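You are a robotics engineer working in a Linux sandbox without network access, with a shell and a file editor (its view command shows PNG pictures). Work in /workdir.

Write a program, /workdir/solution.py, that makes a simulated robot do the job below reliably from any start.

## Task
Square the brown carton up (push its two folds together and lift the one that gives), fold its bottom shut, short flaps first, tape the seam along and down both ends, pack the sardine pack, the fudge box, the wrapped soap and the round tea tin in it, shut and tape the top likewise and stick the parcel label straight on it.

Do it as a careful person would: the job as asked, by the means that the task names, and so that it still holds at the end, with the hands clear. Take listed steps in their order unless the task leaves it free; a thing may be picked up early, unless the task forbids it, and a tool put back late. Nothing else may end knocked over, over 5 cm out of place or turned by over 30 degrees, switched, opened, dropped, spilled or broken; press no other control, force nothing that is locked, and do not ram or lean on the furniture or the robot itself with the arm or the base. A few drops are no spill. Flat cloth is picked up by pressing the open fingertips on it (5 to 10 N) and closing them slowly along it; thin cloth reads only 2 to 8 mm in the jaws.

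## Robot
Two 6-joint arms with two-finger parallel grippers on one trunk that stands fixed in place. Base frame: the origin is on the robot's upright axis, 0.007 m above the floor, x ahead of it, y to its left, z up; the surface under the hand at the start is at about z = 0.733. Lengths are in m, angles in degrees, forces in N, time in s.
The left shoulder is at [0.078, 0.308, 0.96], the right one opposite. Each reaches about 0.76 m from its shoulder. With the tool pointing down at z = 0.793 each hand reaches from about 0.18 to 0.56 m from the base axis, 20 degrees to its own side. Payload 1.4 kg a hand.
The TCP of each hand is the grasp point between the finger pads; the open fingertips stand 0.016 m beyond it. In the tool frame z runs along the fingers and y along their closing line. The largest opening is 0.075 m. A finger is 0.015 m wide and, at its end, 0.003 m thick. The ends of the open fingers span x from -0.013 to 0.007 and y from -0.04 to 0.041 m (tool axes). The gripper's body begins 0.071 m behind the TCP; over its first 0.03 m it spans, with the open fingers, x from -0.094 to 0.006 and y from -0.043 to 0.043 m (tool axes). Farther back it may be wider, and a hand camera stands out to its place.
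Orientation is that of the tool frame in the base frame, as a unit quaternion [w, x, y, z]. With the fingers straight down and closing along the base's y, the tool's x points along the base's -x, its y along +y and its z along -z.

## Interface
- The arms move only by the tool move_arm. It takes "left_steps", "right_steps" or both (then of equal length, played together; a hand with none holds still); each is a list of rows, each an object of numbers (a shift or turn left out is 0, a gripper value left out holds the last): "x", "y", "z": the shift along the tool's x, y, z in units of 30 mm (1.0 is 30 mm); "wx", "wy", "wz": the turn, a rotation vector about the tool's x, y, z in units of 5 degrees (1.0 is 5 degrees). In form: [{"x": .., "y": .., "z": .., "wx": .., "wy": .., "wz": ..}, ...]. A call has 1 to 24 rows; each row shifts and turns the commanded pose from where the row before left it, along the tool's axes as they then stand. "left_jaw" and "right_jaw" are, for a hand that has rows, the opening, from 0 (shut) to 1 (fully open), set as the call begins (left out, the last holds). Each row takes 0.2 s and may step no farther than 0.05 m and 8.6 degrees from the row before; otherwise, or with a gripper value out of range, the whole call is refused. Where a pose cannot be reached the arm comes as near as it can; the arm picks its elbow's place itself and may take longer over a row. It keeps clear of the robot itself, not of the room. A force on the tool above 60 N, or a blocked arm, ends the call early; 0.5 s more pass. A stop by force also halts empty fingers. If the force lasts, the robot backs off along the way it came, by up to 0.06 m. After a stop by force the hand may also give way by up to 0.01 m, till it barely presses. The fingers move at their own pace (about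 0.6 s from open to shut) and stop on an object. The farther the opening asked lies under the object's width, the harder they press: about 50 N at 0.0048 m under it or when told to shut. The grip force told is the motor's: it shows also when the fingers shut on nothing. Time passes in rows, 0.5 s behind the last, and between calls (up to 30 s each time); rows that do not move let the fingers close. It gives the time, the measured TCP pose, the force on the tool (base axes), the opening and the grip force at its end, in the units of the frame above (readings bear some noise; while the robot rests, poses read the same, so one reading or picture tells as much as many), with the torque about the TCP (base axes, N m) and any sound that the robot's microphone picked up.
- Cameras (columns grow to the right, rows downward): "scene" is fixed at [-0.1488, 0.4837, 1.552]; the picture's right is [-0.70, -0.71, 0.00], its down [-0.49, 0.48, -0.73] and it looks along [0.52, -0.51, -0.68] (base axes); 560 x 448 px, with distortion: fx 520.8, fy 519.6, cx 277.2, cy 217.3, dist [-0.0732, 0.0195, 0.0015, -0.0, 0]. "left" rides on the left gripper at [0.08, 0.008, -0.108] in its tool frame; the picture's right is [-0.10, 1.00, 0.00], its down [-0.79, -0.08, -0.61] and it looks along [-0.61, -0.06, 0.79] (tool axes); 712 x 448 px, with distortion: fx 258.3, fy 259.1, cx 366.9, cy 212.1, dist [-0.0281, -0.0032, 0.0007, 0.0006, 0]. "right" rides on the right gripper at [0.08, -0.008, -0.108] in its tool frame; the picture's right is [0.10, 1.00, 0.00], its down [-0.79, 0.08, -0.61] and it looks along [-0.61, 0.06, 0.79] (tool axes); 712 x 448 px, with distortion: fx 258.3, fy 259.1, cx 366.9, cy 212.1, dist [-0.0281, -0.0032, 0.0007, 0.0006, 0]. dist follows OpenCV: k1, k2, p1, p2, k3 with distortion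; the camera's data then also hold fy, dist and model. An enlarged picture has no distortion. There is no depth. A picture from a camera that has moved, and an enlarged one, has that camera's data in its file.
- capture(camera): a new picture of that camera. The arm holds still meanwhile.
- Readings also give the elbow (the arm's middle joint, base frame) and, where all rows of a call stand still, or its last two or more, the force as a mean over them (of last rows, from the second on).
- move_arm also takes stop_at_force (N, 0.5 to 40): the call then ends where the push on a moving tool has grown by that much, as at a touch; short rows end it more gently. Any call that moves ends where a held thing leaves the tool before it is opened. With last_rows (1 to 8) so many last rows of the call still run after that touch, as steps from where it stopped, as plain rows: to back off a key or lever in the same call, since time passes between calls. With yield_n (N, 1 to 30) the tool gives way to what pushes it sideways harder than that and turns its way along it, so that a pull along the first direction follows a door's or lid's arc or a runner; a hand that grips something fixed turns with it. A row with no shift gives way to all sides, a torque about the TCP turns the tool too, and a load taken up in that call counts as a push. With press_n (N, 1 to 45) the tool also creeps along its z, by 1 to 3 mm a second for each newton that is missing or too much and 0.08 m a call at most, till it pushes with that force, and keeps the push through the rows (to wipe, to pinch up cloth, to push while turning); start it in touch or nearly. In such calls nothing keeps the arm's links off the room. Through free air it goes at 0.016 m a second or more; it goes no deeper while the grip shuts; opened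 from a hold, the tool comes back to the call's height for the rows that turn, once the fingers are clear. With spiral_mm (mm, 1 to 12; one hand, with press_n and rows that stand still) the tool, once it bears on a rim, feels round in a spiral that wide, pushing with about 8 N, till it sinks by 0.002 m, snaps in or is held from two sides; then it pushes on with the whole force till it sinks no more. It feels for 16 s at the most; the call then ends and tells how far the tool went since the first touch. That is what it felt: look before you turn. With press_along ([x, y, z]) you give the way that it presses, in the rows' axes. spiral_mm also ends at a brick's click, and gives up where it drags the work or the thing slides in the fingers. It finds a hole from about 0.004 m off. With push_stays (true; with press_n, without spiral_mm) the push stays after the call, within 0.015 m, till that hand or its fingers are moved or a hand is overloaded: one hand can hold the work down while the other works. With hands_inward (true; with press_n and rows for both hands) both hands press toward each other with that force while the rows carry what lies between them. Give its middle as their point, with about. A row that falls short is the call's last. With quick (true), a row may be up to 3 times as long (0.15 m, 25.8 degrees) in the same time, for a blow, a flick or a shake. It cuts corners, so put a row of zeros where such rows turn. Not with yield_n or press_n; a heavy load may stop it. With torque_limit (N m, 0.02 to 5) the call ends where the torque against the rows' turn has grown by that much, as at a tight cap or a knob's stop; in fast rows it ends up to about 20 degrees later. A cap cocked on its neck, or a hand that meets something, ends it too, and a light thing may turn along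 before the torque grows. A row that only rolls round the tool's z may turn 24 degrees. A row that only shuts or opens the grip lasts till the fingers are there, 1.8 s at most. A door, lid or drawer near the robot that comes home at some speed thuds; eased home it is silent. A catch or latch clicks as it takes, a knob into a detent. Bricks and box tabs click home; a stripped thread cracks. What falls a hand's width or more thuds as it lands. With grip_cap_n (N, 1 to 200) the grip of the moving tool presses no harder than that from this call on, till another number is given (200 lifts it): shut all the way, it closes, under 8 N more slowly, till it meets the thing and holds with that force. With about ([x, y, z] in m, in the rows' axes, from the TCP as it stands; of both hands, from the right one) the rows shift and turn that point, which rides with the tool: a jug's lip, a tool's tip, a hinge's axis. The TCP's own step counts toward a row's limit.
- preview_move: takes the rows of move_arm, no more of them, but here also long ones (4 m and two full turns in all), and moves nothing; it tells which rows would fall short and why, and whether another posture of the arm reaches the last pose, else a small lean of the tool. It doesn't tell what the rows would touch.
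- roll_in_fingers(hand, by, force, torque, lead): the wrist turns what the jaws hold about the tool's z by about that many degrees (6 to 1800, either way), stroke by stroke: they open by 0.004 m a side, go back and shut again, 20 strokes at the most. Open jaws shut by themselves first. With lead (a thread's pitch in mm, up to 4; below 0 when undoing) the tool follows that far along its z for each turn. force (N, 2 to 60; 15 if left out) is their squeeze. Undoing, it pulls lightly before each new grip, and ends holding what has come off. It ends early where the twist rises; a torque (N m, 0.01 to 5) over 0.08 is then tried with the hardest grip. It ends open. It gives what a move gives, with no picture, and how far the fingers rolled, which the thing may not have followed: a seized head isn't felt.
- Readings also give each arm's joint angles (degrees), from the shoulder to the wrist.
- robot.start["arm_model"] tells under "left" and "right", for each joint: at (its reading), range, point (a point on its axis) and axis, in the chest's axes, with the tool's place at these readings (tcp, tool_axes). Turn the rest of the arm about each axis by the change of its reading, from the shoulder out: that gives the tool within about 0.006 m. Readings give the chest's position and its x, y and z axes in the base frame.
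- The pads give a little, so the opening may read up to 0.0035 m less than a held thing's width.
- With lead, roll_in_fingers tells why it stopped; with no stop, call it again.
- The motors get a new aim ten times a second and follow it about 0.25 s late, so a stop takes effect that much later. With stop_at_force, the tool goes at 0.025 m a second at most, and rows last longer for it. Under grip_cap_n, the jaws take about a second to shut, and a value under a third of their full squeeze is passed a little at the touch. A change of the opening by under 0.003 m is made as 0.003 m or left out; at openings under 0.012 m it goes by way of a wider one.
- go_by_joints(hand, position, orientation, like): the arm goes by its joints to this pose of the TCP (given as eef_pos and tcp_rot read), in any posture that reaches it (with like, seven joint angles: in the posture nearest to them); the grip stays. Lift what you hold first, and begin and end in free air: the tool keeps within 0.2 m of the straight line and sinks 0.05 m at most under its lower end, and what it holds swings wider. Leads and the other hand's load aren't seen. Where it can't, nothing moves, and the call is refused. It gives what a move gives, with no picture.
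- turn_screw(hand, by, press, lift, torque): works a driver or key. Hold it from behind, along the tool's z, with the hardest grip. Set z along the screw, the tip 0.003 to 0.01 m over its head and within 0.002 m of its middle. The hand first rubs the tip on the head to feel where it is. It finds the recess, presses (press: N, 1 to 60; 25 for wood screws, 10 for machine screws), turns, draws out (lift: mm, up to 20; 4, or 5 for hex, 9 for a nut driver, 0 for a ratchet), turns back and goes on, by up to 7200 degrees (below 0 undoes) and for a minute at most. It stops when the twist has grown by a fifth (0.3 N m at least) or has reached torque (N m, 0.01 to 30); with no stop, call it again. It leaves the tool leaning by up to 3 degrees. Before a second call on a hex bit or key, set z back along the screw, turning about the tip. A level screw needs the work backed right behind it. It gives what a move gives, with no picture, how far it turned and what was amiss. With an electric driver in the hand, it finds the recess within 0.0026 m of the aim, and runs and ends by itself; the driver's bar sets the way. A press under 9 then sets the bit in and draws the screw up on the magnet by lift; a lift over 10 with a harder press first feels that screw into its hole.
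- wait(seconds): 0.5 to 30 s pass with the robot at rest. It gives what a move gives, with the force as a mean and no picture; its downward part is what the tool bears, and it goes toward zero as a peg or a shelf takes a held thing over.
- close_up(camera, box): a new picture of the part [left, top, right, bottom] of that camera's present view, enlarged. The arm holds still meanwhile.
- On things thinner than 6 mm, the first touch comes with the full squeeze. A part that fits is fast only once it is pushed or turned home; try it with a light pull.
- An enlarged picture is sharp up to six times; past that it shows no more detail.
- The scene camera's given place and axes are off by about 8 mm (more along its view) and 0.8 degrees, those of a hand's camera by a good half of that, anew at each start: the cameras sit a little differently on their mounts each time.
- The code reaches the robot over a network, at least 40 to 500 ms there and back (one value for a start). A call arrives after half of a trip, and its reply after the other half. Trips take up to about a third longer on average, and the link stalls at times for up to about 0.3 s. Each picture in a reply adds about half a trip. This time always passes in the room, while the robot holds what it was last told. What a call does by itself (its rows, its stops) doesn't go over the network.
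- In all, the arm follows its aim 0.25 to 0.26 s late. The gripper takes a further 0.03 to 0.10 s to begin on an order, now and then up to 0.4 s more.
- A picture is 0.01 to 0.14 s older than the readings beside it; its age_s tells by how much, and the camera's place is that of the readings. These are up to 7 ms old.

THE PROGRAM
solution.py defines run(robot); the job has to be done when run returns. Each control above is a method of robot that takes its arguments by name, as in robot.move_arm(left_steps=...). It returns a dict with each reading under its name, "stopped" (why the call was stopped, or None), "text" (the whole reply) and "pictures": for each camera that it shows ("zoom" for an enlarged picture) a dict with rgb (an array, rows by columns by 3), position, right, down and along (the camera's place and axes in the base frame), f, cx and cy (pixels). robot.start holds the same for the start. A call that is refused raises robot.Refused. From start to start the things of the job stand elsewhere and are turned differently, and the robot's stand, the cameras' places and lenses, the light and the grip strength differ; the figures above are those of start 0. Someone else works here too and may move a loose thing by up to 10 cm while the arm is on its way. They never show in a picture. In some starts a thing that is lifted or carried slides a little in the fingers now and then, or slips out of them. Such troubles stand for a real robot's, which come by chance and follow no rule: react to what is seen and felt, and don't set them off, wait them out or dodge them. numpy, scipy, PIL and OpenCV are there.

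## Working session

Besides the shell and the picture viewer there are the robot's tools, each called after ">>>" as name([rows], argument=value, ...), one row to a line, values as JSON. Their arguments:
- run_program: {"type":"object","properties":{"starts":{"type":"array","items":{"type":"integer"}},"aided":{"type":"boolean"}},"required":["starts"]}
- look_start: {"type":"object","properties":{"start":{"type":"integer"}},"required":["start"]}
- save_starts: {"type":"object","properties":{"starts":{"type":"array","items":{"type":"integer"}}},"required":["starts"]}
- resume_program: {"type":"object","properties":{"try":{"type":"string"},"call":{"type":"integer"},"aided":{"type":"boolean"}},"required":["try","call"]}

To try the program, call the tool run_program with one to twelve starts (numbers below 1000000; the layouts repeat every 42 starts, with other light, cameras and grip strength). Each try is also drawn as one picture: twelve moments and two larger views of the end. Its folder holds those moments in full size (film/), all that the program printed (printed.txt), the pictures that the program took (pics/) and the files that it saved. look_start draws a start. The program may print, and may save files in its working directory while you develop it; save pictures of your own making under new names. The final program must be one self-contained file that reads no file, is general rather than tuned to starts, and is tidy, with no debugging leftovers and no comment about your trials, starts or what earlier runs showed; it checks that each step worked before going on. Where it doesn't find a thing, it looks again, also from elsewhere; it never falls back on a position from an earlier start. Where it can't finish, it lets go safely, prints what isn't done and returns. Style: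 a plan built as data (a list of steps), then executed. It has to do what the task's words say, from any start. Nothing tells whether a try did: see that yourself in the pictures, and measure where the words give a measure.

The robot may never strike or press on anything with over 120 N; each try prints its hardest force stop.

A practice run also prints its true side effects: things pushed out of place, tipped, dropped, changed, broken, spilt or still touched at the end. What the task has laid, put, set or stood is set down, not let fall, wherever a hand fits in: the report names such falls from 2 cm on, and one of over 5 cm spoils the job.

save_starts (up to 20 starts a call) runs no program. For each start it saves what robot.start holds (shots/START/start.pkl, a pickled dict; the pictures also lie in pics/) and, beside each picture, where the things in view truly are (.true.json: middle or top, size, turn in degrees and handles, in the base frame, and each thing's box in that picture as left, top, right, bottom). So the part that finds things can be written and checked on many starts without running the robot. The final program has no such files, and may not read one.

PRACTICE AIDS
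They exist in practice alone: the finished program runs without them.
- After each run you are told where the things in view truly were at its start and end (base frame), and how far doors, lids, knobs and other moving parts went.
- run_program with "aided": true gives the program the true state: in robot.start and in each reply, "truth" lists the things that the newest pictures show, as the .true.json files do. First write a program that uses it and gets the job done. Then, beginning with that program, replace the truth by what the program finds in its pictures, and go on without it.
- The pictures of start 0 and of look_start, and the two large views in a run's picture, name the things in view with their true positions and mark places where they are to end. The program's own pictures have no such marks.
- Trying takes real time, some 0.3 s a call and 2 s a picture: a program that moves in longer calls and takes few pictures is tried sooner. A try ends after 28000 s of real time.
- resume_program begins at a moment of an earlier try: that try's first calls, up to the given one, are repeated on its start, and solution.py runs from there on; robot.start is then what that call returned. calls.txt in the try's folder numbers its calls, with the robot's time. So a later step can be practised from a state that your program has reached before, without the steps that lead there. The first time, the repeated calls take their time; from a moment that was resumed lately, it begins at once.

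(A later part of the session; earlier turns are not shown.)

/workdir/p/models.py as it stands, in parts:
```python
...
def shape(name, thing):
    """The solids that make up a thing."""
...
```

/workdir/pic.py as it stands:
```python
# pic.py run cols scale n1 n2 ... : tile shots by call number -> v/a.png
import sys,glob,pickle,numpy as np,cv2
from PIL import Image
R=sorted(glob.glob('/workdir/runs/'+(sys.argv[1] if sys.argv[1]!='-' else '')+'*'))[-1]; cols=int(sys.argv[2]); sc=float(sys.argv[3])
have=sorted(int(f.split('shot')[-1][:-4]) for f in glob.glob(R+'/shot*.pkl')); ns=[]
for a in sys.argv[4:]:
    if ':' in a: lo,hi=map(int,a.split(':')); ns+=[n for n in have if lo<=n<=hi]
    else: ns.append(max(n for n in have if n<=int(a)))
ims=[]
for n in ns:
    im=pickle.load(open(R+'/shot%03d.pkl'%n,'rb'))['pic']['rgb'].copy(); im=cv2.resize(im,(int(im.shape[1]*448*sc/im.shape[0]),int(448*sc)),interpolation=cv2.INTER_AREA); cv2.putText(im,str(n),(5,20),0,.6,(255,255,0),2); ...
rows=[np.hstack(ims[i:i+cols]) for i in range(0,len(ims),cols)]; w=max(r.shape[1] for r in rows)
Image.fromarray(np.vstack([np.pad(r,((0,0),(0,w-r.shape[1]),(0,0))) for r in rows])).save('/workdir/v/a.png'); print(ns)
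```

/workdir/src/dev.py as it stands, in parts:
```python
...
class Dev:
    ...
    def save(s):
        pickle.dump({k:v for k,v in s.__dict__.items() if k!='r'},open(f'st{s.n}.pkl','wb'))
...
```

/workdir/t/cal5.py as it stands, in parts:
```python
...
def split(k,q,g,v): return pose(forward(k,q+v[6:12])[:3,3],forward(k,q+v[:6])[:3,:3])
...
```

```bash
cd /workdir && cat p/handler.py p/mover.py p/packer.py
```

```text
from survey import *

# ---------------------------------------------------------------- keeping track of the things, picking and placing

FAIR, DOABLE = 3.0, 9.0
GUN_WEIGHT = 5.0


def ground(T, table):
    """The level frame on the table under a pose, with x along its heading."""
    return pose([*T[:2, 3], table], rot(Z, heading(T[:3, 0])))


def resting(carton, table):
    """The carton, let down or raised till it touches the table."""
    return carton._replace(pose=pose((table - corners(shape("carton", carton))[:, 2].min()) * Z) @ carton.pose)


def astray(name, one, other):
    """How far a thing in one state sticks out of where it is in the other."""
    first, second = (shape(name, thing) for thing in (one, other))
    points = np.concatenate([corners([s]) if s.sides == 4 else apply(s.pose, np.r_[np.eye(3), -np.eye(3)] * s.half) for s in first])
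    return np.min([distance(points, solid) for solid in second], 0).max()


def cheapest_of(first_costs, plan, most=120):
    """Make plans in the order of their first costs for as long as that may pay. Gives the least sum of costs and its plan."""
    best = np.inf, None
    for n in np.argsort(first_costs)[:most]:
        if first_costs[n] + 0.5 < best[0]:
            cost, made = plan(n)
            best = cheapest([best, (first_costs[n] + cost, made)])
    return best


class Handler(Surveyor):
    """Keeps track of the things, which may be moved meanwhile, and of what the hands hold."""

    def __init__(self, robot):
        super().__init__(robot)
        self.shut, self.packed = set(), {}

    @property
    def carton(self):
        return self.things["carton"]

    def find_near(self, name, views):
        """The best sighting of a loose thing where it was, or else round about."""
        thing, blockers = self.things[name], self.blockers(name)
        seen = refit(name, views, thing, blockers, form=np.full(len(thing.form), 0.02))
        if seen.score < 0.45:
            area = np.repeat(thing.pose[:2, 3], 2) + [-0.16, 0.16, -0.16, 0.16]
            ways = [way._replace(form=thing.form) for way in stances(name, self.table)]
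            seen = max(seen, search(name, views, ways, area, blockers, lift=0.003, form=np.full(len(thing.form), 0.02)), key=lambda s: s.score + 0.08 * (s is seen))
        return seen

    def review(self):
        """Look over the bench, and note which of the loose things have been moved."""
        names = (self.things.keys() & self.home.keys()) - {"carton", "leaflet", *self.packed}
        views = self.look() if names else []
        for name in names:
            seen = self.find_near(name, views)
            if seen.score > 0.45 and astray(name, seen.thing, self.things[name]) > 0.012:
                peek("seen", self, name, views, seen)  #D
                self.things[name] = seen.thing

    def hold(self, side, name, thing, grip):
        """From now on the thing, given in the tool's frame, rides with the hand."""
        self.things.pop(name, None)
        weight, middle = (GUN_WEIGHT, apply(thing.pose, GUN_MIDDLE)) if name == "tape gun" else (0.8 * (name in GOODS), TIP)
        self.load[side] = Load(balls_round(shape(name, thing), pose()), weight, middle, TIP, name, thing, grip)

    def check_held(self, side):
        """See that the hand still has its thing, and how that sits in the jaws by now."""
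        load, hand = self.load[side], self.hand(side)
        if self.opening(side) < 0.012:
            raise Failed(f"the {load.name} slipped out of the jaws")

        def slid(v, frame=hand):
            return load.thing._replace(pose=frame @ nudge(v) @ load.thing.pose)

        views = self.look(around=corners(shape(load.name, slid(np.zeros(6)))))
        result = fit(views, lambda v: shape(load.name, slid(v)), np.zeros(6), [0.006, 0.002, 0.006, 0.02, 0.15, 0.02], self.blockers(load.name), 0.006)
        peek("fit", load.name, views, result.eyes, shape(load.name, slid(result.values)), result.match)  #D
        log("   held", load.name, result.match, result.count, mm(result.values[:3]), np.degrees(result.values[3:]).round(), peek("held", load.name, slid(result.values)))  #D
        if result.match > 0.4:
            self.hold(side, load.name, slid(result.values, pose()), load.grip @ inv(nudge(result.values)))

    def unload(self, side):
        load = self.load[side]
        if load.name:
            self.things[load.name] = load.thing._replace(pose=self.hand(side) @ load.thing.pose)
        self.load[side] = Load()

    def release(self, side, opening):
        self.unload(side)
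        self.ease(side)
        self.grip(side, opening)

    def make_way(self, choice):
        """Take the other hand away if it is near where this one is to go."""
        other, Q = OTHER[choice.side], self.arms[choice.side].inverse(choice.poses)[0]
        mine, theirs = (self.arms[side].balls(q, hand_parts(0)[2])[0].reshape(-1, 3) for side, q in ((choice.side, Q), (other, self.joints(other))))
        if np.linalg.norm(mine[:, None] - theirs, axis=2).min() < 0.22:
            self.lookout(other, choice.poses[-1][:3, 3], 0.5, 0.42)

    def fit_carton(self, views, guess, play):
        """Fit the carton, and try other angles for each flap that doesn't show where it should."""
        options = dict(blockers=self.blockers("carton"), lift=0.002, tilt=1.0)
        seen = refit("carton", views, guess, form=play, **options)
        for n, hinge in enumerate(HINGES[1:], 1):
            if play[n] > 5 and seen.fit.proof[3 + n] < 8 * (hinge[0] in LONG) and seen.score > SEEN:
                others = [refit("carton", views, bent(seen.thing, {hinge: a}), shift=0.003, twist=1, form=np.where(np.arange(9) == n, 15, 2),
                                spans=(20, 8, 4), **options) for a in range(0, 121, 24)]
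                seen = max([seen] + others, key=lambda s: s.fit.proof.sum() + 3 * (s is seen))
        return seen

    def watch(self, *guesses, free=SIDES):
        """Look at the carton, and take the best fit from these guesses of its state. The free hands may move to see more."""
        guesses = guesses or [self.carton]
        middle = guesses[0].pose[:3, 3]
        plays = [0.2 if end in self.shut else 4 * 2 ** (up * guesses[0].pose[2, 2]) for end, up in ENDS.items()]
        play = np.r_[1 if self.shut else 8, np.repeat(plays, 4)]
        for attempt in range(3):
            for side in free if attempt else ():
                self.lookout(side, middle, 0.3 + 0.12 * attempt, 0.3 - 0.1 * attempt)
            views = self.look(around=None if attempt else middle + 1.2 * (corners(shape("carton", guesses[0])) - middle))
            found = [self.fit_carton(views, guess, play) for guess in guesses]
            for guess in guesses if max(seen.score for seen in found) < 0.55 else ():
                way = guess._replace(pose=inv(ground(guess.pose, 0)) @ guess.pose)
                yaws = heading(guess.pose[:3, 0]) + np.arange(-80, 81, 10)
                for place in likely_places(views, shape("carton", way), np.repeat(middle[:2], 2) + [-0.2, 0.2, -0.2, 0.2], yaws, 3):
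                    found.append(self.fit_carton(views, way._replace(pose=place @ way.pose), play))
            seen = max(found, key=lambda s: s.score + 0.03 * (s is found[0]))
            peek("seen", self, "carton", views, seen)  #D
            if seen.score > 0.5 - 0.05 * attempt:
                self.things["carton"] = seen.thing
                return seen.thing
        raise Failed("the carton is not as it should be")

    def find_carton(self):
        """Find the carton, on whichever face it has come to rest and however far it is open."""
        stiff = flap_angles(self.carton, SHORT, "bottom").min() > 60
        ways = grid([90], (0, 90, 180, 270)) if stiff else grid((2, 25, 50, 75, 100), (90, 180))
        guesses = [bent(self.carton, {"corner": corner})._replace(pose=ground(self.carton.pose, 0) @ turn(X, roll)) for corner, roll in ways]
        return self.watch(*[resting(guess, self.table) for guess in [self.carton] + guesses])

    def check_still(self, carton, within=0.012):
        """With the hands about to touch it: see that the carton is where it was."""
        far, turned = gap(self.watch(carton, free=()).pose, carton.pose)
        if far > within or turned > 5:
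            raise Failed("the carton was moved")

    def step_back(self, *sides):
        for side in sides or SIDES:
            self.lookout(side, self.carton.pose[:3, 3])

    def crowding(self, places, solids, others, room, overhang):
        """What it costs to move solids by each of these poses: for nearness to the others and to the rim of the free table."""
        balls = balls_round(solids, pose())
        centres = carry(places, balls)
        near = np.min([(distance(centres, solid) - balls[:, 3]).min(-1) for solid in others], 0)
        outward = unit(np.roll(self.free, -1, 0) - self.free)[:, ::-1] * [1, -1]
        beyond = (centres[..., :2] @ outward.T - (outward * self.free).sum(1)).max((-1, -2))
        return 6 * np.maximum(0, 1 - near / room) ** 2 + 20 * (near < 0) + 5 * (near < room / 4) + (np.maximum(0, beyond) / overhang) ** 2

    def come_to(self, choices, openings=(0.0, 0.0), most=DOABLE):
        """Take each hand through free air to the first pose of its choice, and settle it there."""
        for choice in choices:
            if choice.cost > most:
                raise Failed(f"the {choice.side} hand lacks reach or room")
        for choice, opening in zip(choices, openings):
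            self.go(choice.side, choice.poses[0], opening)
        self.creep({choice.side: choice.poses[0] for choice in choices}, tries=2)
from handler import *

# ---------------------------------------------------------------- picking and placing the goods

SQUEEZE = {"sardine pack": 13, "fudge box": 6, "wrapped soap": 11, "tea tin": 13, "tape gun": 200}

# Where the jaws take the gun's handle, in the gun's frame.
GUN_HOLD = pose([-0.186, 0.031, 0])

# A thing to be moved: the grips that will do and the level frames where it may end, each with their costs;
# the height to come down from; and the solids that hem the hand in there, which has to be put up with.
Errand = namedtuple("Errand", "name grips prefer goals costs rise fence", defaults=(None, None, 0.06, []))


def level_frames(name, thing):
    """Frames where a thing is held, with z up and y along a way in which the jaws may close on it; and its half sizes in them."""
    if name == "tape gun":
        return (thing.pose @ GUN_HOLD)[None], np.array([0.06, 0.011, 0.029])
    solid = shape(name, thing)[0]
    up = int(np.abs(solid.pose[2, :3]).argmax())
    across, along = sorted(set(range(3)) - {up}, key=lambda k: solid.half[k])
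    yaws = np.arange(0, 360, 20) if solid.sides > 4 and up == 2 else heading(solid.pose[:3, along]) + np.array([0, 180])
    return pose(solid.pose[:3, 3], rot(Z, yaws)), solid.half[[along, across, up]]


def grips_on(half):
    """Tool poses in the level frame of a thing with these half sizes, and what each costs."""
    tilt, off = grid(range(-48, 49, 6), (0, -0.25, 0.25) if half[0] > 0.03 else [0]).T
    turns = rot(Y, 180 + tilt)
    height = np.maximum(half[2] - 0.022, 0.005 - half[2] + 0.008 * np.abs(turns[:, 2]).sum(1))
    return tip_at(np.outer(off * half[0], X) + np.outer(height, Z) + 0.008 * turns[:, :, 2], turns), (tilt / 45) ** 2 + np.abs(off)


class Mover(Handler):
    """Moves the goods from place to place."""

    def close_look(self, side, name):
        """Find a thing afresh in a hand's camera and the scene's. Gives whether it lies about where it was."""
        thing = self.things[name]
        views = self.look((side, "scene"), corners(shape(name, thing)).mean(0) + 0.15 * grid((-1, 1), (-1, 1), [0]))
        seen = self.find_near(name, views)
        peek("seen", self, name, views, seen)  #D
        if seen.score < SEEN:
            self.things[name] = self.hunt(name)
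            return False
        slip = offset(views[0].eye, seen.fit.eyes[0])
        near = apply(views[0].eye @ inv(nudge(0.6 * slip)) @ inv(views[0].eye), seen.thing.pose[:3, 3])
        self.things[name] = seen.thing._replace(pose=pose(np.r_[near[:2], seen.thing.pose[2, 3]], seen.thing.pose[:3, :3]))
        return astray(name, thing, seen.thing) < 0.012

    def pick_plan(self, side, errand):
        """The best way for a hand to take a thing so that it can also put it at one of the goals, if there are any."""
        name, grips, prefer = errand[:3]
        frames, half = level_frames(name, self.things[name])
        if errand.goals is not None:
            pairs = (errand.goals @ grips[:, None]).reshape(-1, 4, 4)
            placing = self.rate(side, self.put_stages(errand, pairs, 2 * half[1]), np.add.outer(prefer, errand.costs).ravel(), 0, 3)
            prefer = np.minimum(placing.reshape(len(grips), -1).min(1), 99) - bool(errand.fence) * min(placing.min(), DOABLE)
        lean, twist = grid((0, -9, 9), (0, -8, 8) if name == "tape gun" else [0]).T
        leans = pose(np.outer(0.0006 * np.abs(lean), Z), rot(Z, twist) @ rot(X, lean))
        poses = ((frames @ leans[:, None]).reshape(-1, 4, 4) @ grips[:, None]).reshape(-1, 4, 4)
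        prefer = np.add.outer(prefer, np.repeat(np.abs(lean) / 6 + np.abs(twist) / 10, len(frames))).ravel()
        opening = min(OPEN, 2 * half[1] + 0.024)
        choice = self.choose(side, [Stage(pose(0.045 * Z) @ poses @ pose(-0.025 * Z), opening, self.solids()), Stage(poses, opening, self.solids(name))], prefer)
        return choice.cost, choice, grips[choice.index // (len(leans) * len(frames))], frames[choice.index % len(frames)], opening

    def put_stages(self, errand, poses, width):
        return [Stage(pose(up * Z) @ poses, width + 0.008, errand.fence or self.solids(errand.name)) for up in (errand.rise, errand.rise / 2, 0)]

    def push_free(self, name):
        """Push a good that the jaws cannot get round to where there is more room."""
        solids, ways = shape(name, self.things[name]), rot(Z, np.arange(0, 360, 20)) @ X

        def plan(n):
            line = [*solids[0].pose[:2, 3], self.table + 0.013] - np.outer(np.arange(0, 0.09, 0.002), ways[n])
            behind = tip_at(line[(distance(line, solids[0]) > 0.014).argmax()], ANY_TURN)
            stages = [Stage(pose(0.02 * Z) @ behind @ pose(-0.03 * Z), 0, self.solids()), Stage(behind, 0, self.solids()),
                      Stage(pose(0.064 * ways[n]) @ behind, 0, self.solids(name))]
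            choice = cheapest(self.choose(side, stages, 1 + ANY_TURN[:, 2, 2]) for side in SIDES)
            return choice.cost, choice

        choice = cheapest_of(self.crowding(pose(0.05 * ways), solids, self.solids(name), 0.055, 0.03), plan, 8)[1]
        log("   push", name, why(choice), mm(choice.poses[2][:3, 3] - choice.poses[1][:3, 3]))  #D
        self.make_way(choice)
        self.come_to([choice])
        self.creep({choice.side: choice.poses[1]}, 0.004, 2, 4, speed=0.04)
        self.move({choice.side: choice.poses[2]}, GENTLY)
        self.move({choice.side: self.drawn_back(choice.side, choice.poses[2], 0.07)}, 0.06)
        self.close_look(choice.side, name)

    def take(self, errand, sides=SIDES):
        """Pick a thing up with the hand that is best for the errand. Gives that hand."""
        name = errand.name
        for left in range(5)[::-1]:
            cost, choice, grip, frame, opening = cheapest(self.pick_plan(side, errand) for side in sides)
            log("   pick", name, why(choice))  #D
            if cost > 1.5 * FAIR and sides == SIDES and left > 2:
                self.push_free(name)
                continue
            side = choice.side
            self.make_way(choice)
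            self.come_to([choice], [opening])
            if self.close_look(side, name):
                break
        else:
            raise Failed(f"the {name} does not stay where it was seen")
        frames, half = level_frames(name, self.things[name])
        found = frames[gap(frames, frame)[1].argmin()]
        goal = found @ inv(frame) @ choice.poses[1]
        self.creep({side: pose(0.034 * Z) @ goal}, 0.002, 2, speed=0.08)
        self.creep({side: goal}, 0.003, 3, 4, speed=0.035)
        if np.linalg.norm(self.lag(side) / [0.016, 0.016, 0.008]) > 1:
            log("   lag", mm(self.lag(side)), self.effort(side).round(), mm(self.point(side) - self.table * Z))  #D
            raise Failed(f"the fingers met something on their way to the {name}")
        if abs(self.grip(side, 0, SQUEEZE[name]) - 2 * half[1]) > 0.011:
            raise Failed(f"the jaws missed the {name}")
        log("   gripped", name, mm(self.opening(side)), mm(2 * half[1]), self.reply[side + "_gripper_force"])  #D
        self.hold(side, name, self.things[name]._replace(pose=inv(found @ grip) @ self.things[name].pose), grip)
        self.move({side: self.drawn_back(side, goal, 0.07)}, 0.06)
        log("   lifted", mm(self.opening(side)), self.reply[side + "_gripper_force"])  #D
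        self.check_held(side)
        return side

    def put_plan(self, side, errand):
        return self.choose(side, self.put_stages(errand, errand.goals @ self.load[side].grip, self.opening(side)), errand.costs)

    def put(self, side, errand):
        """Set what the hand holds down at the best of the errand's goals."""
        choice, width = self.put_plan(side, errand), self.opening(side)
        log("   put", errand.name, why(choice), mm(errand.goals[choice.index][:3, 3]))  #D
        self.make_way(choice)
        self.come_to([choice], [None])
        for up in (*np.linspace(errand.rise, 0.016, int(errand.rise / 0.035) + 1)[1:], 0):
            if up:
                self.creep({side: pose(up * Z) @ choice.poses[2]}, 0.003, 2, 4, {side: Z}, speed=0.06)
            else:
                self.move({side: choice.poses[2]}, GENTLY, push={side: -2.5 * Z})
            log("     down", mm(up), mm(self.lag(side)), self.effort(side).round())  #D
            if self.lag(side)[2] < (-0.009 if up else -0.016) or self.opening(side) < 0.012:
                self.move({side: choice.poses[0]}, 0.08)
                raise Failed(f"the {errand.name} did not get down to its place")
        self.release(side, width + 0.009)
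        self.creep({side: choice.poses[1::-1]}, 0.012, 3, 6, speed=0.08, grip_cap_n=200)

    def free_spots(self, name, thing, keep_off=(), handy=1.0):
        """Level frames for a thing on the table, and what each costs for lack of room and for being unhandy for the right arm."""
        half = level_frames(name, thing)[1]
        x, y, yaw = grid(np.arange(0.2, 0.6, 0.025), np.arange(-0.6, 0.45, 0.025), range(0, 180, 45)).T
        spots = pose(np.c_[x, y, np.full(len(x), self.table + half[2])], rot(Z, yaw))
        left, right = (np.hypot(x - SHOULDER[side][0], y - SHOULDER[side][1]) for side in SIDES)
        own = left if thing.pose[1, 3] > -0.1 else right
        cost = self.crowding(spots, [Solid(pose(), half)], self.solids(name) + list(keep_off), 0.055, 0.01) + 2 * np.hypot(x - thing.pose[0, 3], y - thing.pose[1, 3])
        cost += handy * np.clip((right - 0.42) / 0.04, 0, 1.5) ** 2 + (np.maximum(0, np.abs(own - 0.34) - 0.1) / 0.03) ** 2 + (np.maximum(0, 0.28 - x) / 0.03) ** 2
        best = np.argsort(cost)[:200]
        spots = np.array([spots[best], spots[best] @ turn(Z, 180)])
        taking = self.rate("right", [Stage(spots @ pose((0.025 - half[2]) * Z, rot(Y, 162)), OPEN, self.solids(name, *["carton"] * bool(keep_off)))], stay=0)
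        cost = cost[best] + handy * np.minimum(taking.reshape(2, -1).min(0) / FAIR, 1)
        best = np.argsort(cost)[:30]
        return np.concatenate(spots[:, best]), np.tile(cost[best] - cost.min(), 2)

    def shift_aside(self, name, keep_off=(), handy=1.0):
        thing = self.things[name]
        errand = Errand(name, *grips_on(level_frames(name, thing)[1]), *self.free_spots(name, thing, keep_off, handy))
        side = self.take(errand)
        self.put(side, errand)
        self.close_look(side, name)

    def make_room(self, zone, *keep_off):
        """Move the goods that reach into a solid out of it."""
        for name in GOODS:
            balls = balls_round(shape(name, self.things[name]), pose())
            if (distance(balls[:, :3], zone) < balls[:, 3]).any():
                self.shift_aside(name, [solid._replace(half=np.subtract(solid.half, 0.02)) for solid in (zone, *keep_off)])
                self.step_back()
from taper import *

# ---------------------------------------------------------------- packing

# How high the floor inside the carton lies. Where the goods go, in their order: how far towards an end, and how far away from the robot.
FLOOR, BERTHS = 0.0075, ((0.057, 0.044), (0.057, 0.046), (0.052, -0.016), (0.022, -0.016))

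# The tint that the card gives to the light in there.
LIGHT_INSIDE = np.float32([0.08, 0.13])


class Packer(Taper):
    """Lays the goods side by side in the carton."""

    def watch_packed(self, free=SIDES):
        """Look at the carton. What is packed has gone with it."""
        carton = self.watch(free=free)
        self.things.update({name: thing._replace(pose=carton.pose @ thing.pose) for name, thing in self.packed.items()})
        return carton

    def look_inside(self, name):
        """Look down into the carton: note where the packed goods lie by now, and the named one if it shows there."""
        floor = ground(self.carton.pose, self.table + FLOOR)
        poses = viewpoints("right", floor[:3, 3], (0.36, 0.4), (80, 88))
        self.go("right", self.choose("right", [Stage(poses, OPEN, self.solids(), other=self.joints("left"))], stay=0.3).poses[0], OPEN)
        views, area = self.look(["right"]), np.repeat(floor[:2, 3], 2) + [-0.12, 0.12, -0.12, 0.12]
        views[0].tones[..., :2] -= LIGHT_INSIDE
        for good in {*self.packed, name}:
            ways = [way._replace(form=self.things[good].form) for way in stances(good, self.table + FLOOR)]
            seen = search(good, views, ways, area, shape("carton", self.carton), lift=0.003, form=[0.02])
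            peek("seen", self, good, views, seen)  #D
            if seen.score > SEEN and (np.abs(apply(inv(floor), seen.thing.pose[:3, 3])[:2]) < [LENGTH / 2, WIDTH / 2]).all():
                self.note_packed(good, seen.thing)

    def note_packed(self, name, thing):
        self.things[name], self.packed[name] = thing, thing._replace(pose=inv(self.carton.pose) @ thing.pose)

    def packing(self, name, half):
        """The errand of laying a good with these half sizes at the next berth, or else where there is room, or else on another good."""
        along, across = BERTHS[len(self.packed)]
        floor = ground(self.carton.pose, self.table + FLOOR) @ turn(Z, 180 * (self.carton.pose[0, 1] < 0))
        others = moved(inv(floor), [shape(other, self.things[other])[0] for other in self.packed])
        spots = grid(np.linspace(-0.063, 0.063, 19), (-0.023, -0.017, -0.011, 0.01, 0.028, 0.039, 0.045), [0])
        spots = np.vstack([spots] + [other.pose[:3, 3] * [1, 1, 2] for other in others])
        costs = np.minimum(((np.abs(spots[:, 0]) - along) / 0.016) ** 2 + ((spots[:, 1] - across) / 0.007) ** 2, 2.5) + 2 * (spots[:, 2] > 0)
        rim = corners([Solid(pose(0.01 * Z), half * [1, 1, 0], None, GOODS[name][2])])
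        reach = spots[:, None] + np.vstack([rim, rim * [0.5, 1, 1] * (half[0] > 0.03), rim * [1, 0, 1], grid([0], (-1, 0, 1), [1]) * [0, half[1] + 0.004, 0.01]])
        for other in others:
            costs += (spots[:, 2] == 0) * 4 * np.maximum(0, 1 - distance(reach, other).min(1) / 0.007) ** 2
        lean = 8 + 270 * spots[:, 1]
        goals = floor @ pose(spots + np.outer(half[2] + half[1] * np.radians(lean), Z), rot(X, lean))[costs < costs.min() + 2]
        fence = [Solid(plate.pose @ pose(0.03 * Y), plate.half + 0.03 * Y) for hinge, plate in carton_plates(self.carton).items() if "bottom" not in hinge]
        fence += [other._replace(half=other.half - 0.011) for other in moved(floor, others)]
        return Errand(name, *grips_on(half), np.r_[goals, goals @ turn(Z, 180)], np.tile(costs[costs < costs.min() + 2] - costs.min(), 2), HEIGHT + FLAP + 0.025, fence)

    def pack(self, attempt, name):
        """Lay a good in the carton. One that is out of the right hand's reach is first brought nearer."""
        self.watch_packed()
        if attempt and not self.load["right"].name:
            self.look_inside(name)
        if name in self.packed:
            return self.forget_packed()
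        if not self.load["right"].name:
            self.review()
            errand = self.packing(name, level_frames(name, self.things[name])[1])
            cost = self.pick_plan("right", errand)[0]
            log("   pack", name, cost)  #D
            if cost > FAIR:
                self.shift_aside(name, handy=5)
                self.step_back()
            self.take(errand, ["right"])
        half = level_frames(name, self.load["right"].thing._replace(pose=self.load["right"].grip @ self.load["right"].thing.pose))[1]
        for _ in range(3):
            carton, choice = self.carton, self.put_plan("right", self.packing(name, half))
            self.make_way(choice)
            self.come_to([choice], [None])
            self.check_held("right")
            if gap(self.watch_packed(free=()).pose, carton.pose)[0] < 0.01:
                break
        self.put("right", self.packing(name, half))
        self.note_packed(name, self.things[name])
        self.look_inside(name)
        self.forget_packed()

    def forget_packed(self):
        self.things = {name: thing for name, thing in self.things.items() if name not in self.packed}
```

```bash
cd /workdir && cat g.sh; cat p/harness.py p/trace_dev.py; ls runs | tail -8
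```

```text
#!/bin/bash
# g.sh RUN START FROM TO : compact log lines of calls FROM..TO
awk -v a=$3 -v b=$4 '$1>=a && $1<=b' /workdir/runs/$1_start$2/log.txt | sed 's/ top \[-*[01] -*[01] -*[01] -*[01]\]//; s/ bot \[-*[01] -*[01] -*[01] -*[01]\]//; s/ pitch -*[01]\b//; s/-0\b\([^.]\)/0\1/g; s/   */ /g; s/ roll 0//; s/ roll -*180//; s/ bot \[90 90 90 90\]//; s/ pack\b//; s/ box\b//; s/wrapped //; s/tea //; s/ \[\(-*[01] \)\{8\}-*[01]\]//; s/seen carton/see/' | cut -c1-${W:-190}
"""development harness: logging, truth comparison, overlays, checkpoints for resume"""
import os,glob,pickle,time,json,traceback
import trace_dev
from models import *
from PIL import Image
TRUE={'tape gun':'blue tape gun','tea tin':'round tea tin','feeder':'parcel label','label':'parcel label','leaflet':'carton leaflet'}
class H: n=0; stop=99; fails=0; most=99; index=0; T={}; job=None; t0=time.time(); c0=time.process_time(); k=0; pics=True; shots=[]
def write(s):
    with open('log.txt','a') as f: print(H.n,s,file=f)
def note(r):
    for t in r.get('truth',[]): H.T[t['name'].replace('brown carton ','')]=dict(t,n=H.n)
def on_call(rig,name,r):
    H.n+=1; note(r)
    ex=[l[:150] for l in r['text'].split('\n') if l and not l.startswith(('time','stops so far','stopped in','left_','right_','chest','taken','heard')) and 'joints allow' not in l and 'times; it has' not in l]
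    snd=[l[7:] for l in r['text'].split('\n') if l.startswith('heard')]
    if snd and 'rip' not in snd[0] and 'snap' not in snd[0]: log('  HEARD',snd)
    if (ex and name!='close_up') or r['stopped']: log('  call',name,r['stopped'],ex)
    for k,p in r.get('pictures',{}).items():
        with open(f'shot{H.n:03d}.pkl','wb') as f: pickle.dump(dict(pic=p,last={a:b for a,b in (r if 'left_eef_pos' in r else rig.reply).items() if a!='pictures'},T=H.T,trim=rig.trim),f)
def true_carton(T=None):
    T=T or H.T; ws=[(T[w+' wall']['n'],T[w+' wall']['now'] if w!='back' else 180-T[w+' wall']['now']) for w in ('left','right','back') if w+' wall' in T]
    if not ws: return None
    form=np.array([max(ws)[1]]+[T.get(f'{w} {e} flap',{'now':0})['now'] for w,e in HINGES[1:]]); A=[];B=[];n=[]
    for k,s in carton_plates(Thing(pose(),form)).items():
        name='brown carton' if k=='front' else k+' wall' if isinstance(k,str) else f'{k[0]} {k[1]} flap'
        if name in T: A.append(s.pose[:3,3]);B.append(T[name]['centre']);n.append(T[name]['n'])
    m=np.array(n)>=sorted(n)[-3]; A=np.array(A)[m];B=np.array(B)[m]
    R=Rotation.align_vectors(B-B.mean(0),A-A.mean(0))[0].as_matrix()
    return Thing(pose(B.mean(0)-R@A.mean(0),R),form)
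def true_thing(name):
    if name=='carton': return true_carton()
    t=H.T.get(TRUE.get(name,name))
    if t is None or name=='leaflet': return None
    T=pose(t['centre'],rot(Z,t['yaw']+90*(name in('feeder','label'))))
    return Thing(T@pose([.1405,-.0495,0]) if name=='tape gun' else T,[t['size'][0]/2/GOODS[name][1][0]] if name in GOODS else [])
def say_carton(c): B=c.pose; return (mm(B[:3,3]-[0,0,H.job.table]),'yaw',round(heading(B[:3,0])),'roll',round(math.degrees(math.atan2(B[2,1],B[2,2]))),'pitch',round(math.degrees(math.asin(B[2,0]))),'c',round(c.form[0]),'top',np.round(c.form[1:5]),'bot',np.round(c.form[5:]))
def truth(tag='',name='carton'):
    t=true_thing(name)
    if t is None: return log('   ',tag) if tag else None
    log('   ',tag,'TRUE',*(say_carton(t) if name=='carton' else (name,mm(t.pose[:3,3]-[0,0,H.job.table]),round(heading(t.pose[:3,0])),'tilt',H.T[TRUE.get(name,name)].get('tilt'))))
def draw(view,eye,solids):
    img=view.rgb.copy(); img[view.clear<0.5]=img[view.clear<0.5]*[1,1,0.8]+[0,0,35]
    P,o,w,inner=outline(view,eye,solids,TRUNK[:1],0.008)
    for (u,v),i in zip(view.project(P,eye),inner): cv2.circle(img,(int(u*16),int(v*16)),12,(255,255,0) if i else (0,255,0),-1,cv2.LINE_AA,4)
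    return img,len(P)
def on_fit(name,views,eyes,solids,score):
    if not H.pics: return
    I=[draw(v,e,solids) for v,e in zip(views,eyes)]
    if len(I)>3: I=sorted(I,key=lambda i:-i[1])[:3]
    h=max(i[0].shape[0] for i in I); img=np.hstack([np.pad(i[0],((0,h-i[0].shape[0]),(0,0),(0,0))) for i in I]); H.k+=1
    cv2.putText(img,f'{H.n} {name} {score:.2f}',(5,25),0,0.8,(255,255,255),2); Image.fromarray(img).save(f'o{H.n:03d}_{H.k:03d}_{name.replace(" ","")}.jpg',quality=90)
def on_seen(job,name,views,seen):
    on_fit(name,views,seen.fit.eyes,shape(name,seen.thing),seen.score); t=true_thing(name); s=seen.thing; e=()
    if t is not None:
        dy=wrap(heading(s.pose[:3,0])-heading(t.pose[:3,0]),180 if name in GOODS else 360)*(name!='tea tin')
        e=('ERR',mm(s.pose[:3,3]-t.pose[:3,3]),round(dy,1),np.round(np.array(s.form)-(t.form if name!='label' else 0),2 if name in GOODS else 0))
    log('  seen',name,'%.2f/%.2f'%(seen.score,seen.fit.match),seen.fit.count,*(say_carton(s) if name=='carton' else (mm(s.pose[:3,3]-[0,0,job.table]),round(heading(s.pose[:3,0])))),*e)
def on_held(name,thing):
    t=H.T.get(TRUE.get(name,name))
    if t is None or H.n-t['n']>3: return ''
    if name!='tape gun': return 'ERR',mm(thing.pose[:3,3]-t['centre'])
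    G=thing.pose; e=apply(G,[-.1405,.0495,0])-t['centre']; e2=apply(G,[-.234,.0326,0])-t.get('handles',[[0,0,0]])[0]
    return 'ERR',mm(e),'roller',mm(2.5*e-1.5*e2)
def key(r): return np.r_[r['time'],r['left_joint angles'],r['right_joint angles']]
def checkpoint(job,index,label=''):
    d={k:v for k,v in job.__dict__.items() if k!='robot'}; d['reply']={k:v for k,v in job.reply.items() if k!='pictures'}
    with open(f'ck{H.n:04d}.pkl','wb') as f: pickle.dump(key(job.reply),f); pickle.dump((d,index,H.n,H.T),f)
    log('STEP',index,label,'| sim',round(job.reply['time']),'wall',round(time.time()-H.t0),'cpu',round(time.process_time()-H.c0)); return index>=H.stop
def on_failed(job,n,label,failure):
    log('FAILED',label,failure,[f'{f.name}:{f.lineno}' for f in traceback.extract_tb(failure.__traceback__)[1:]]); H.fails+=1
    job.look(); truth('at failure'); return H.fails>=H.most
def restore(job):
    H.job=job; trace_dev.hooks.update(log=write,call=on_call,fit=on_fit,seen=on_seen,truth=truth,held=on_held,checkpoint=checkpoint,failed=on_failed,start=lambda:H.index); r=job.robot.start; index=0; name=''
    if r['time']>0:
        fs=sorted(glob.glob('/workdir/runs/*_'+os.getcwd().split('_')[-1]+'/ck????.pkl'))[::-1]
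        e=[np.abs(pickle.load(open(f,'rb'))-key(r)).sum() for f in fs]; name=fs[int(np.argmin(e))],min(e)
        with open(name[0],'rb') as f: pickle.load(f); d,index,H.n,H.T=pickle.load(f)
        job.__dict__.update(dict(dict(shut=set(),packed={}),**d))
    note(r); log('begin',time.strftime('%X'),name); H.index=index; return index
def begin(cls,robot):
    if robot.start['time']>0: job=cls.__new__(cls); job.robot=robot
    else: job=cls(robot)
    return job,restore(job)
"""development-only tracing (lines that use it end in #D and are stripped by build.py)"""
import numpy as np
np.set_printoptions(precision=3, suppress=True, linewidth=200)
hooks={}
def _f(a):
    if isinstance(a,(float,np.floating)): return '%.3g'%a
    if isinstance(a,np.ndarray): return '['+' '.join('%.3g'%round(float(v),3) for v in a.ravel())+']'
    if isinstance(a,(list,tuple)): return '('+' '.join(_f(v) for v in a)+')'
    if isinstance(a,dict): return ' '.join(f'{k}:{_f(v)}' for k,v in a.items())
    return str(a)
def log(*a):
    s=' '.join(_f(v) for v in a)
    if 'log' in hooks: hooks['log'](s)
    else: print(s)
def mm(v): return (np.asarray(v,float)*1000).round()
def peek(what,*a,**k):
    if what in hooks: return hooks[what](*a,**k)
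WHYS={}
def why(*cs,over=2.5): return [WHYS.get(c.cost) if c.cost>over else (c.side[0],round(c.cost,1)) for c in cs if c]
088_start7
089_start4
090_start1
090_start10
090_start5
090_start7
090_start8
090_start9
```

```bash
cd /workdir && W=260 ./g.sh 090 1 160 200; echo; W=260 ./g.sh 090 9 40 145
```

```text
164 (75 (([0 -1 1] [0 0 0]) ([1 0 2] [0 1 -2]))) TRUE [411 -297 93] yaw 63 roll 87 c 74 bot [-1 0 1 3]
166 (90 (([0 -1 1] [0 0 -1]) ([2 1 2] [1 1 -3]))) TRUE [412 -299 91] yaw 62 roll 90 c 90
168 (103 (([0 -1 0] [0 0 -1]) ([3 -1 2] [1 0 -2]))) TRUE [413 -300 91] yaw 62 roll 90 c 104
171 (95 (([0 -1 1] [0 -1 -2]) ([0 0 3] [-1 0 -4]))) TRUE [414 -300 90] yaw 62 roll 90 c 97
176 see 0.83/0.83 407 [416 -298 90] yaw 63 roll 90 c 97 top [0 0 0 2] ERR [2 1 1] 0
176 stand 2.22 ((l 1)) [389 -161] 133
182 see 0.85/0.85 319 [415 -298 90] yaw 63 roll 90 c 97 top [0 0 0 2] bot [1 0 1 2] ERR [2 1 2] 0.2
190 ([490 -267 142] 76 ((3 [31 -4 42]))) TRUE [519 -210 145] yaw 55 roll 116 pitch 5 c 43 bot [0 -6 1 1]
191 strain left:(155 24) 7
191 lag [62 7 110] [7 1 7]
191 FAILED open_up the left hand was held up (open_up:333 take_through:293 move:180 play:167)
194 at failure TRUE [480 -169 148] yaw 66 roll 116 pitch 7 c 44 bot [0 -28 1 1]

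45 trim [0 8 0 23 0 -65 -2 2 -4 -5 -4 -3 0 3 0 -2 -9 0 -1 1 -1 38 0 -14 -3 3 1 -2 -2 -1 0 -1 0 3 -4 -1 8 7 -13 13 3 8] table 741 chi [2 2 0 0 4 3 2 4 10 3 2 1 5 2 6 2 0 4 3 1 0 2] 22
45 seen feeder 0.67/0.67 981 [581 166 74] 34 ERR [1 -1 0] 0.1 []
45 seen tape gun 0.55/0.55 1096 [699 -502 28] 27 ERR [-1 2 1] 0.4 []
45 seen sardine 0.71/0.71 624 [345 223 14] 6 ERR [2 1 1] -0.1 [-0.03]
45 seen fudge 0.78/0.78 301 [322 343 19] 26 ERR [2 2 0] 0.1 [0.01]
45 seen soap 0.67/0.67 398 [439 256 15] 89 ERR [1 0 1] -1.5 [0]
45 seen tin 0.48/0.62 233 [523 313 20] 75 ERR [4 5 1] 0 [-0.1]
45 STEP 1 calibrate | sim 83 wall 112 cpu 26
51 see 0.83/0.83 489 [442 -24 89] yaw 82 roll 90 c 2 top [-1 -1 4 -1] bot [-1 0 3 0] ERR [0 -1 1] -0.1 [0 -1 -1 4 -1 -1 0 3 0]
51 opening cost 1.03
51 STEP 2 lay_handy | sim 83 wall 129 cpu 28
57 see 0.82/0.82 506 [442 -24 89] yaw 82 roll 90 c 2 top [-1 -1 8 -2] bot [-1 0 4 -1] ERR [0 -1 1] -0.1 [0 -1 -1 8 -2 -1 0 4 -1]
57 folds ((l 1.2) (r 0.5))
65 see 0.77/0.77 296 [441 -22 89] yaw 82 roll 90 c 1 top [-1 -1 6 -2] bot [-1 0 4 -3] ERR [-1 1 1] 0.3 [-1 -1 -1 6 -2 -1 0 4 -3]
67 table felt (([6 -3 3] [1 -1 -4]) ([6 2 3] [1 0 -2]))
78 (2 11.9 406 (([106 6 6] [0 -14 -5]) ([-300 14 3] [2 11 1]))) TRUE [443 -37 88] yaw 81 roll 90 c 2
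79 (3 17 405 (([105 6 7] [-1 -17 -4]) ([-296 15 32] [2 16 -3]))) TRUE [442 -37 88] yaw 81 roll 90 c 12
80 (4 15 400 (([107 6 6] [-1 -15 -5]) ([-287 15 65] [2 13 -5]))) TRUE [442 -37 87] yaw 81 roll 90 c 23
81 (5 10 390 (([109 6 4] [0 -10 -5]) ([-270 14 100] [1 9 -5]))) TRUE [442 -37 88] yaw 81 roll 90 c 36
82 (6 7.14 350 (([110 6 3] [1 -7 -5]) ([-223 27 128] [0 2 -1]))) TRUE [438 -37 88] yaw 79 roll 90 c 58
83 (7 5 323 (([111 6 3] [1 -4 -5]) ([-187 23 145] [0 2 0]))) TRUE [438 -38 88] yaw 79 roll 90 c 72
84 (8 1.97 284 (([111 5 4] [1 -3 -4]) ([-148 16 135] [1 2 -1]))) TRUE [440 -38 89] yaw 80 roll 91 c 86
85 (9 1.5 255 (([111 5 4] [1 -3 -4]) ([-117 16 133] [0 1 0]))) TRUE [440 -39 89] yaw 80 roll 90 c 100
94 see 0.78/0.78 356 [442 -37 89] yaw 81 roll 90 c 41 top [-1 -2 7 -2] bot [-1 0 4 0] ERR [1 1 1] 0 [-1 -1 -2 7 -2 -1 0 4 -1]
94 astride ((l 1.2) (r 0.1))
100 see 0.82/0.82 288 [442 -39 88] yaw 81 roll 90 c 42 top [0 -1 8 -2] bot [-1 -1 4 0] ERR [1 0 0] 0 [0 0 -1 8 -2 -1 -1 4 0]
102 table felt (([5 -5 3] [1 -1 -4]))
107 (75 (([-1 0 0] [0 -1 -1]) ([1 10 6] [1 4 -3]))) TRUE [441 -38 88] yaw 82 roll 90 c 71
109 (90 (([-1 0 0] [0 0 -1]) ([2 3 2] [0 1 -2]))) TRUE [440 -39 89] yaw 82 roll 90 c 91
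111 (103 (([-1 0 0] [0 0 -1]) ([4 4 3] [1 1 -2]))) TRUE [440 -39 89] yaw 82 roll 90 c 105
114 (95 (([-1 0 0] [0 0 -2]) ([1 0 4] [0 0 -3]))) TRUE [440 -39 88] yaw 82 roll 90 c 100
119 see 0.69/0.69 251 [441 -40 88] yaw 82 roll 90 c 99 top [-1 -1 6 -4] bot [0 -1 4 0] ERR [1 -1 0] -0.4 [0 -1 -1 6 -5 0 -1 4 0]
119 stand 5.9 ((left 3.5 margin 7 lack [0.5 0.5 0.4 0.4 0.4 0.4 0.4 0.2] q [-62 10 74 -72 -9 70])) [400 -37] 118
125 see 0.79/0.79 173 [442 -39 89] yaw 82 roll 90 c 98 top [0 0 1 -4] bot [0 0 3 1] ERR [2 -1 1] -0.4 [-1 0 0 1 -5 0 0 3 0]
133 ([502 21 139] 76 ((3 [8 10 -18]))) TRUE [510 -44 142] yaw 67 roll 116 pitch -3 c 87 bot [0 3 0 0]
135 ([476 10 220] 70 ((3 [3 4 -13]))) TRUE [499 -6 199] yaw 82 roll 135 pitch -11 c 69
137 ([440 -12 217] 65 ((3 [4 4 -6]))) TRUE [454 -30 184] yaw 98 roll 157 pitch -15 c 65
138 lag [-14 1 -72] [-1 -2 -5]
138 FAILED open_up the left hand was held up (open_up:333 take_through:293 move:180 play:167)
141 at failure TRUE [483 -2 177] yaw 111 roll 169 pitch -20 c 41
```

```bash
cd /workdir && ls runs/090_start1/shot1[789]*.pkl; python3 pic.py 090_start1 3 1 180:194; cat t/rd.py; cd t && python3 rd.py 090 1 182 190 194
```

```text
runs/090_start1/shot171.pkl
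runs/090_start1/shot174.pkl
runs/090_start1/shot175.pkl
runs/090_start1/shot176.pkl
runs/090_start1/shot180.pkl
runs/090_start1/shot181.pkl
runs/090_start1/shot182.pkl
runs/090_start1/shot190.pkl
runs/090_start1/shot192.pkl
runs/090_start1/shot193.pkl
runs/090_start1/shot194.pkl
[184, 186, 188, 191, 194]
# rd.py RUN START n... : readings at shots
import sys; sys.path.insert(0,'/workdir/p')
from job import *
import pickle,glob
R=f'/workdir/runs/{sys.argv[1]}_start{sys.argv[2]}'; have=sorted(int(f.split('shot')[-1][:-4]) for f in glob.glob(R+'/shot*.pkl'))
for a in sys.argv[3:]:
    n=max(k for k in have if k<=int(a)); d=pickle.load(open(f'{R}/shot{n:03d}.pkl','rb')); r=d['last']
    for s in SIDES:
        T=pose(r[s+'_eef_pos'],Rotation.from_quat(np.roll(r[s+'_tcp_rot'],-1)).as_matrix()); arm=Arm(s,d['trim'][TRIM_OF[s]]); q=AS_READ[s].inverse(T)[0]; T=arm.forward(q+arm.offsets)
        log(n,s[0],'tip',mm(apply(T,TIP)),'z',T[:3,2].round(2),'x',T[:3,0].round(2),'q',np.degrees(q).round(),'F',np.round(r[s+'_contact_force']),'w',mm(r[s+'_grip_width']),round(r[s+'_gripper_force']))
182 l tip [280 -176 916] z [0.03 -0.99 -0.1] x [0.98 0.05 -0.18] q [-59 34 45 -71 -29 85] F [-3 4 5] w 50 0
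182 r tip [372 -384 906] z [0.67 0.47 -0.57] x [-0.74 0.43 -0.52] q [-40 5 37 28 52 -15] F [-2 5 2] w 49 1
190 l tip [387 -258 964] z [-0.11 -0.95 -0.29] x [0.9 0.03 -0.43] q [-51 42 -6 -11 -44 82] F [-12 16 -3] w 3 53
190 r tip [334 -332 982] z [0.58 0.76 -0.29] x [0.68 -0.25 0.69] q [-47 7 43 71 70 101] F [3 -4 4] w 58 1
194 l tip [380 -251 987] z [0 -0.9 -0.44] x [0.64 0.34 -0.69] q [-54 39 -19 12 -33 61] F [-6 4 -14] w 4 54
194 r tip [341 -339 996] z [0.62 0.75 -0.23] x [0.63 -0.3 0.72] q [-48 7 43 72 74 100] F [5 -6 6] w 58 0
```

View /workdir/v/a.png

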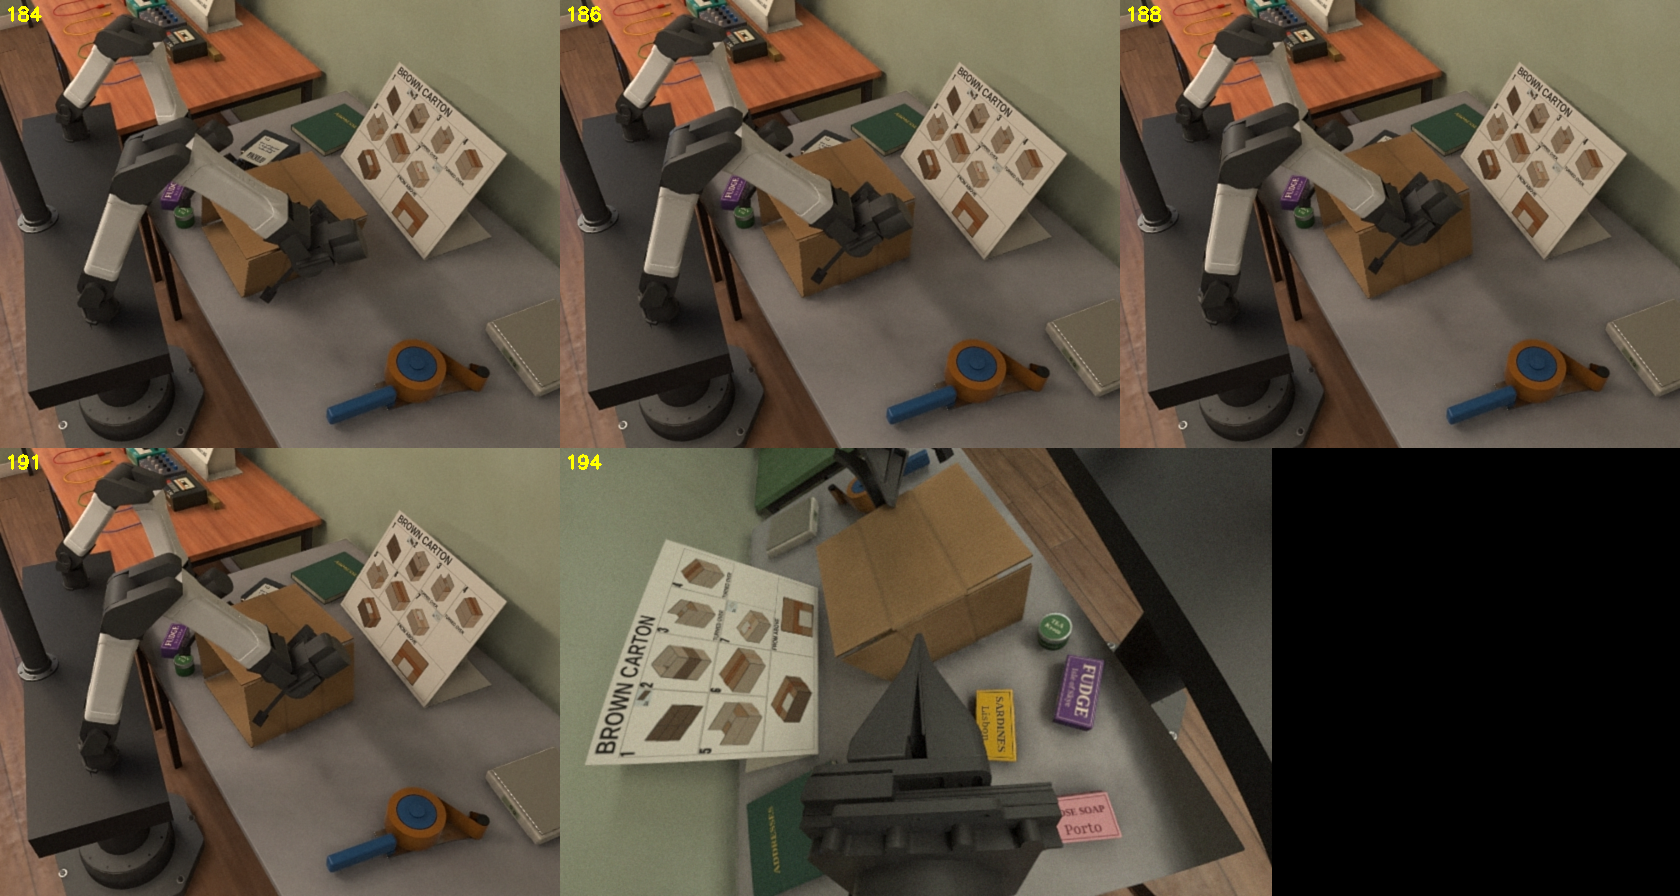

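```bash
cd /workdir && cat > sh.py <<'E'
# sh.py RUN START cols scale n... : shots by call number -> v/a.png
import sys,pickle,glob,numpy as np,cv2
from PIL import Image
R=f'/workdir/runs/{sys.argv[1]}_start{sys.argv[2]}'; cols,sc=int(sys.argv[3]),float(sys.argv[4]); have=sorted(int(f.split('shot')[-1][:-4]) for f in glob.glob(R+'/shot*.pkl')); ns=[]
for a in sys.argv[5:]:
    if ':' in a: lo,hi=map(int,a.split(':')); ns+=[k for k in have if lo<=k<=hi]
    else: ns.append(max(k for k in have if k<=int(a)))
I=[]
for n in ns:
    im=pickle.load(open(f'{R}/shot{n:03d}.pkl','rb'))['pic']['rgb']; im=cv2.resize(im,None,fx=sc*448/im.shape[0],fy=sc*448/im.shape[0],interpolation=cv2.INTER_AREA); cv2.putText(im,str(n),(5,22),0,0.7,(255,255,0),2); I.append(im)
rows=[np.hstack(I[k:k+cols]) for k in range(0,len(I),cols)]; w=max(r.shape[1] for r in rows)
Image.fromarray(np.vstack([np.pad(r,((0,0),(0,w-r.shape[1]),(0,0))) for r in rows])).save('/workdir/v/a.png'); print(ns)
E
python3 sh.py 090 1 3 1 182 190 192:194; sed -n 183,195p runs/090_start1/calls.txt | cut -c1-160
```

```text
[182, 190, 192, 193, 194]
183 402.3 s move_arm
184 404.1 s move_arm
185 405.8 s move_arm
186 407.5 s move_arm
187 413.4 s move_arm
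188 415.1 s move_arm
189 417.8 s move_arm
190 418.6 s capture
191 421.4 s move_arm
192 422.0 s capture
193 422.7 s capture
194 423.5 s capture
195 429.0 s move_arm
```

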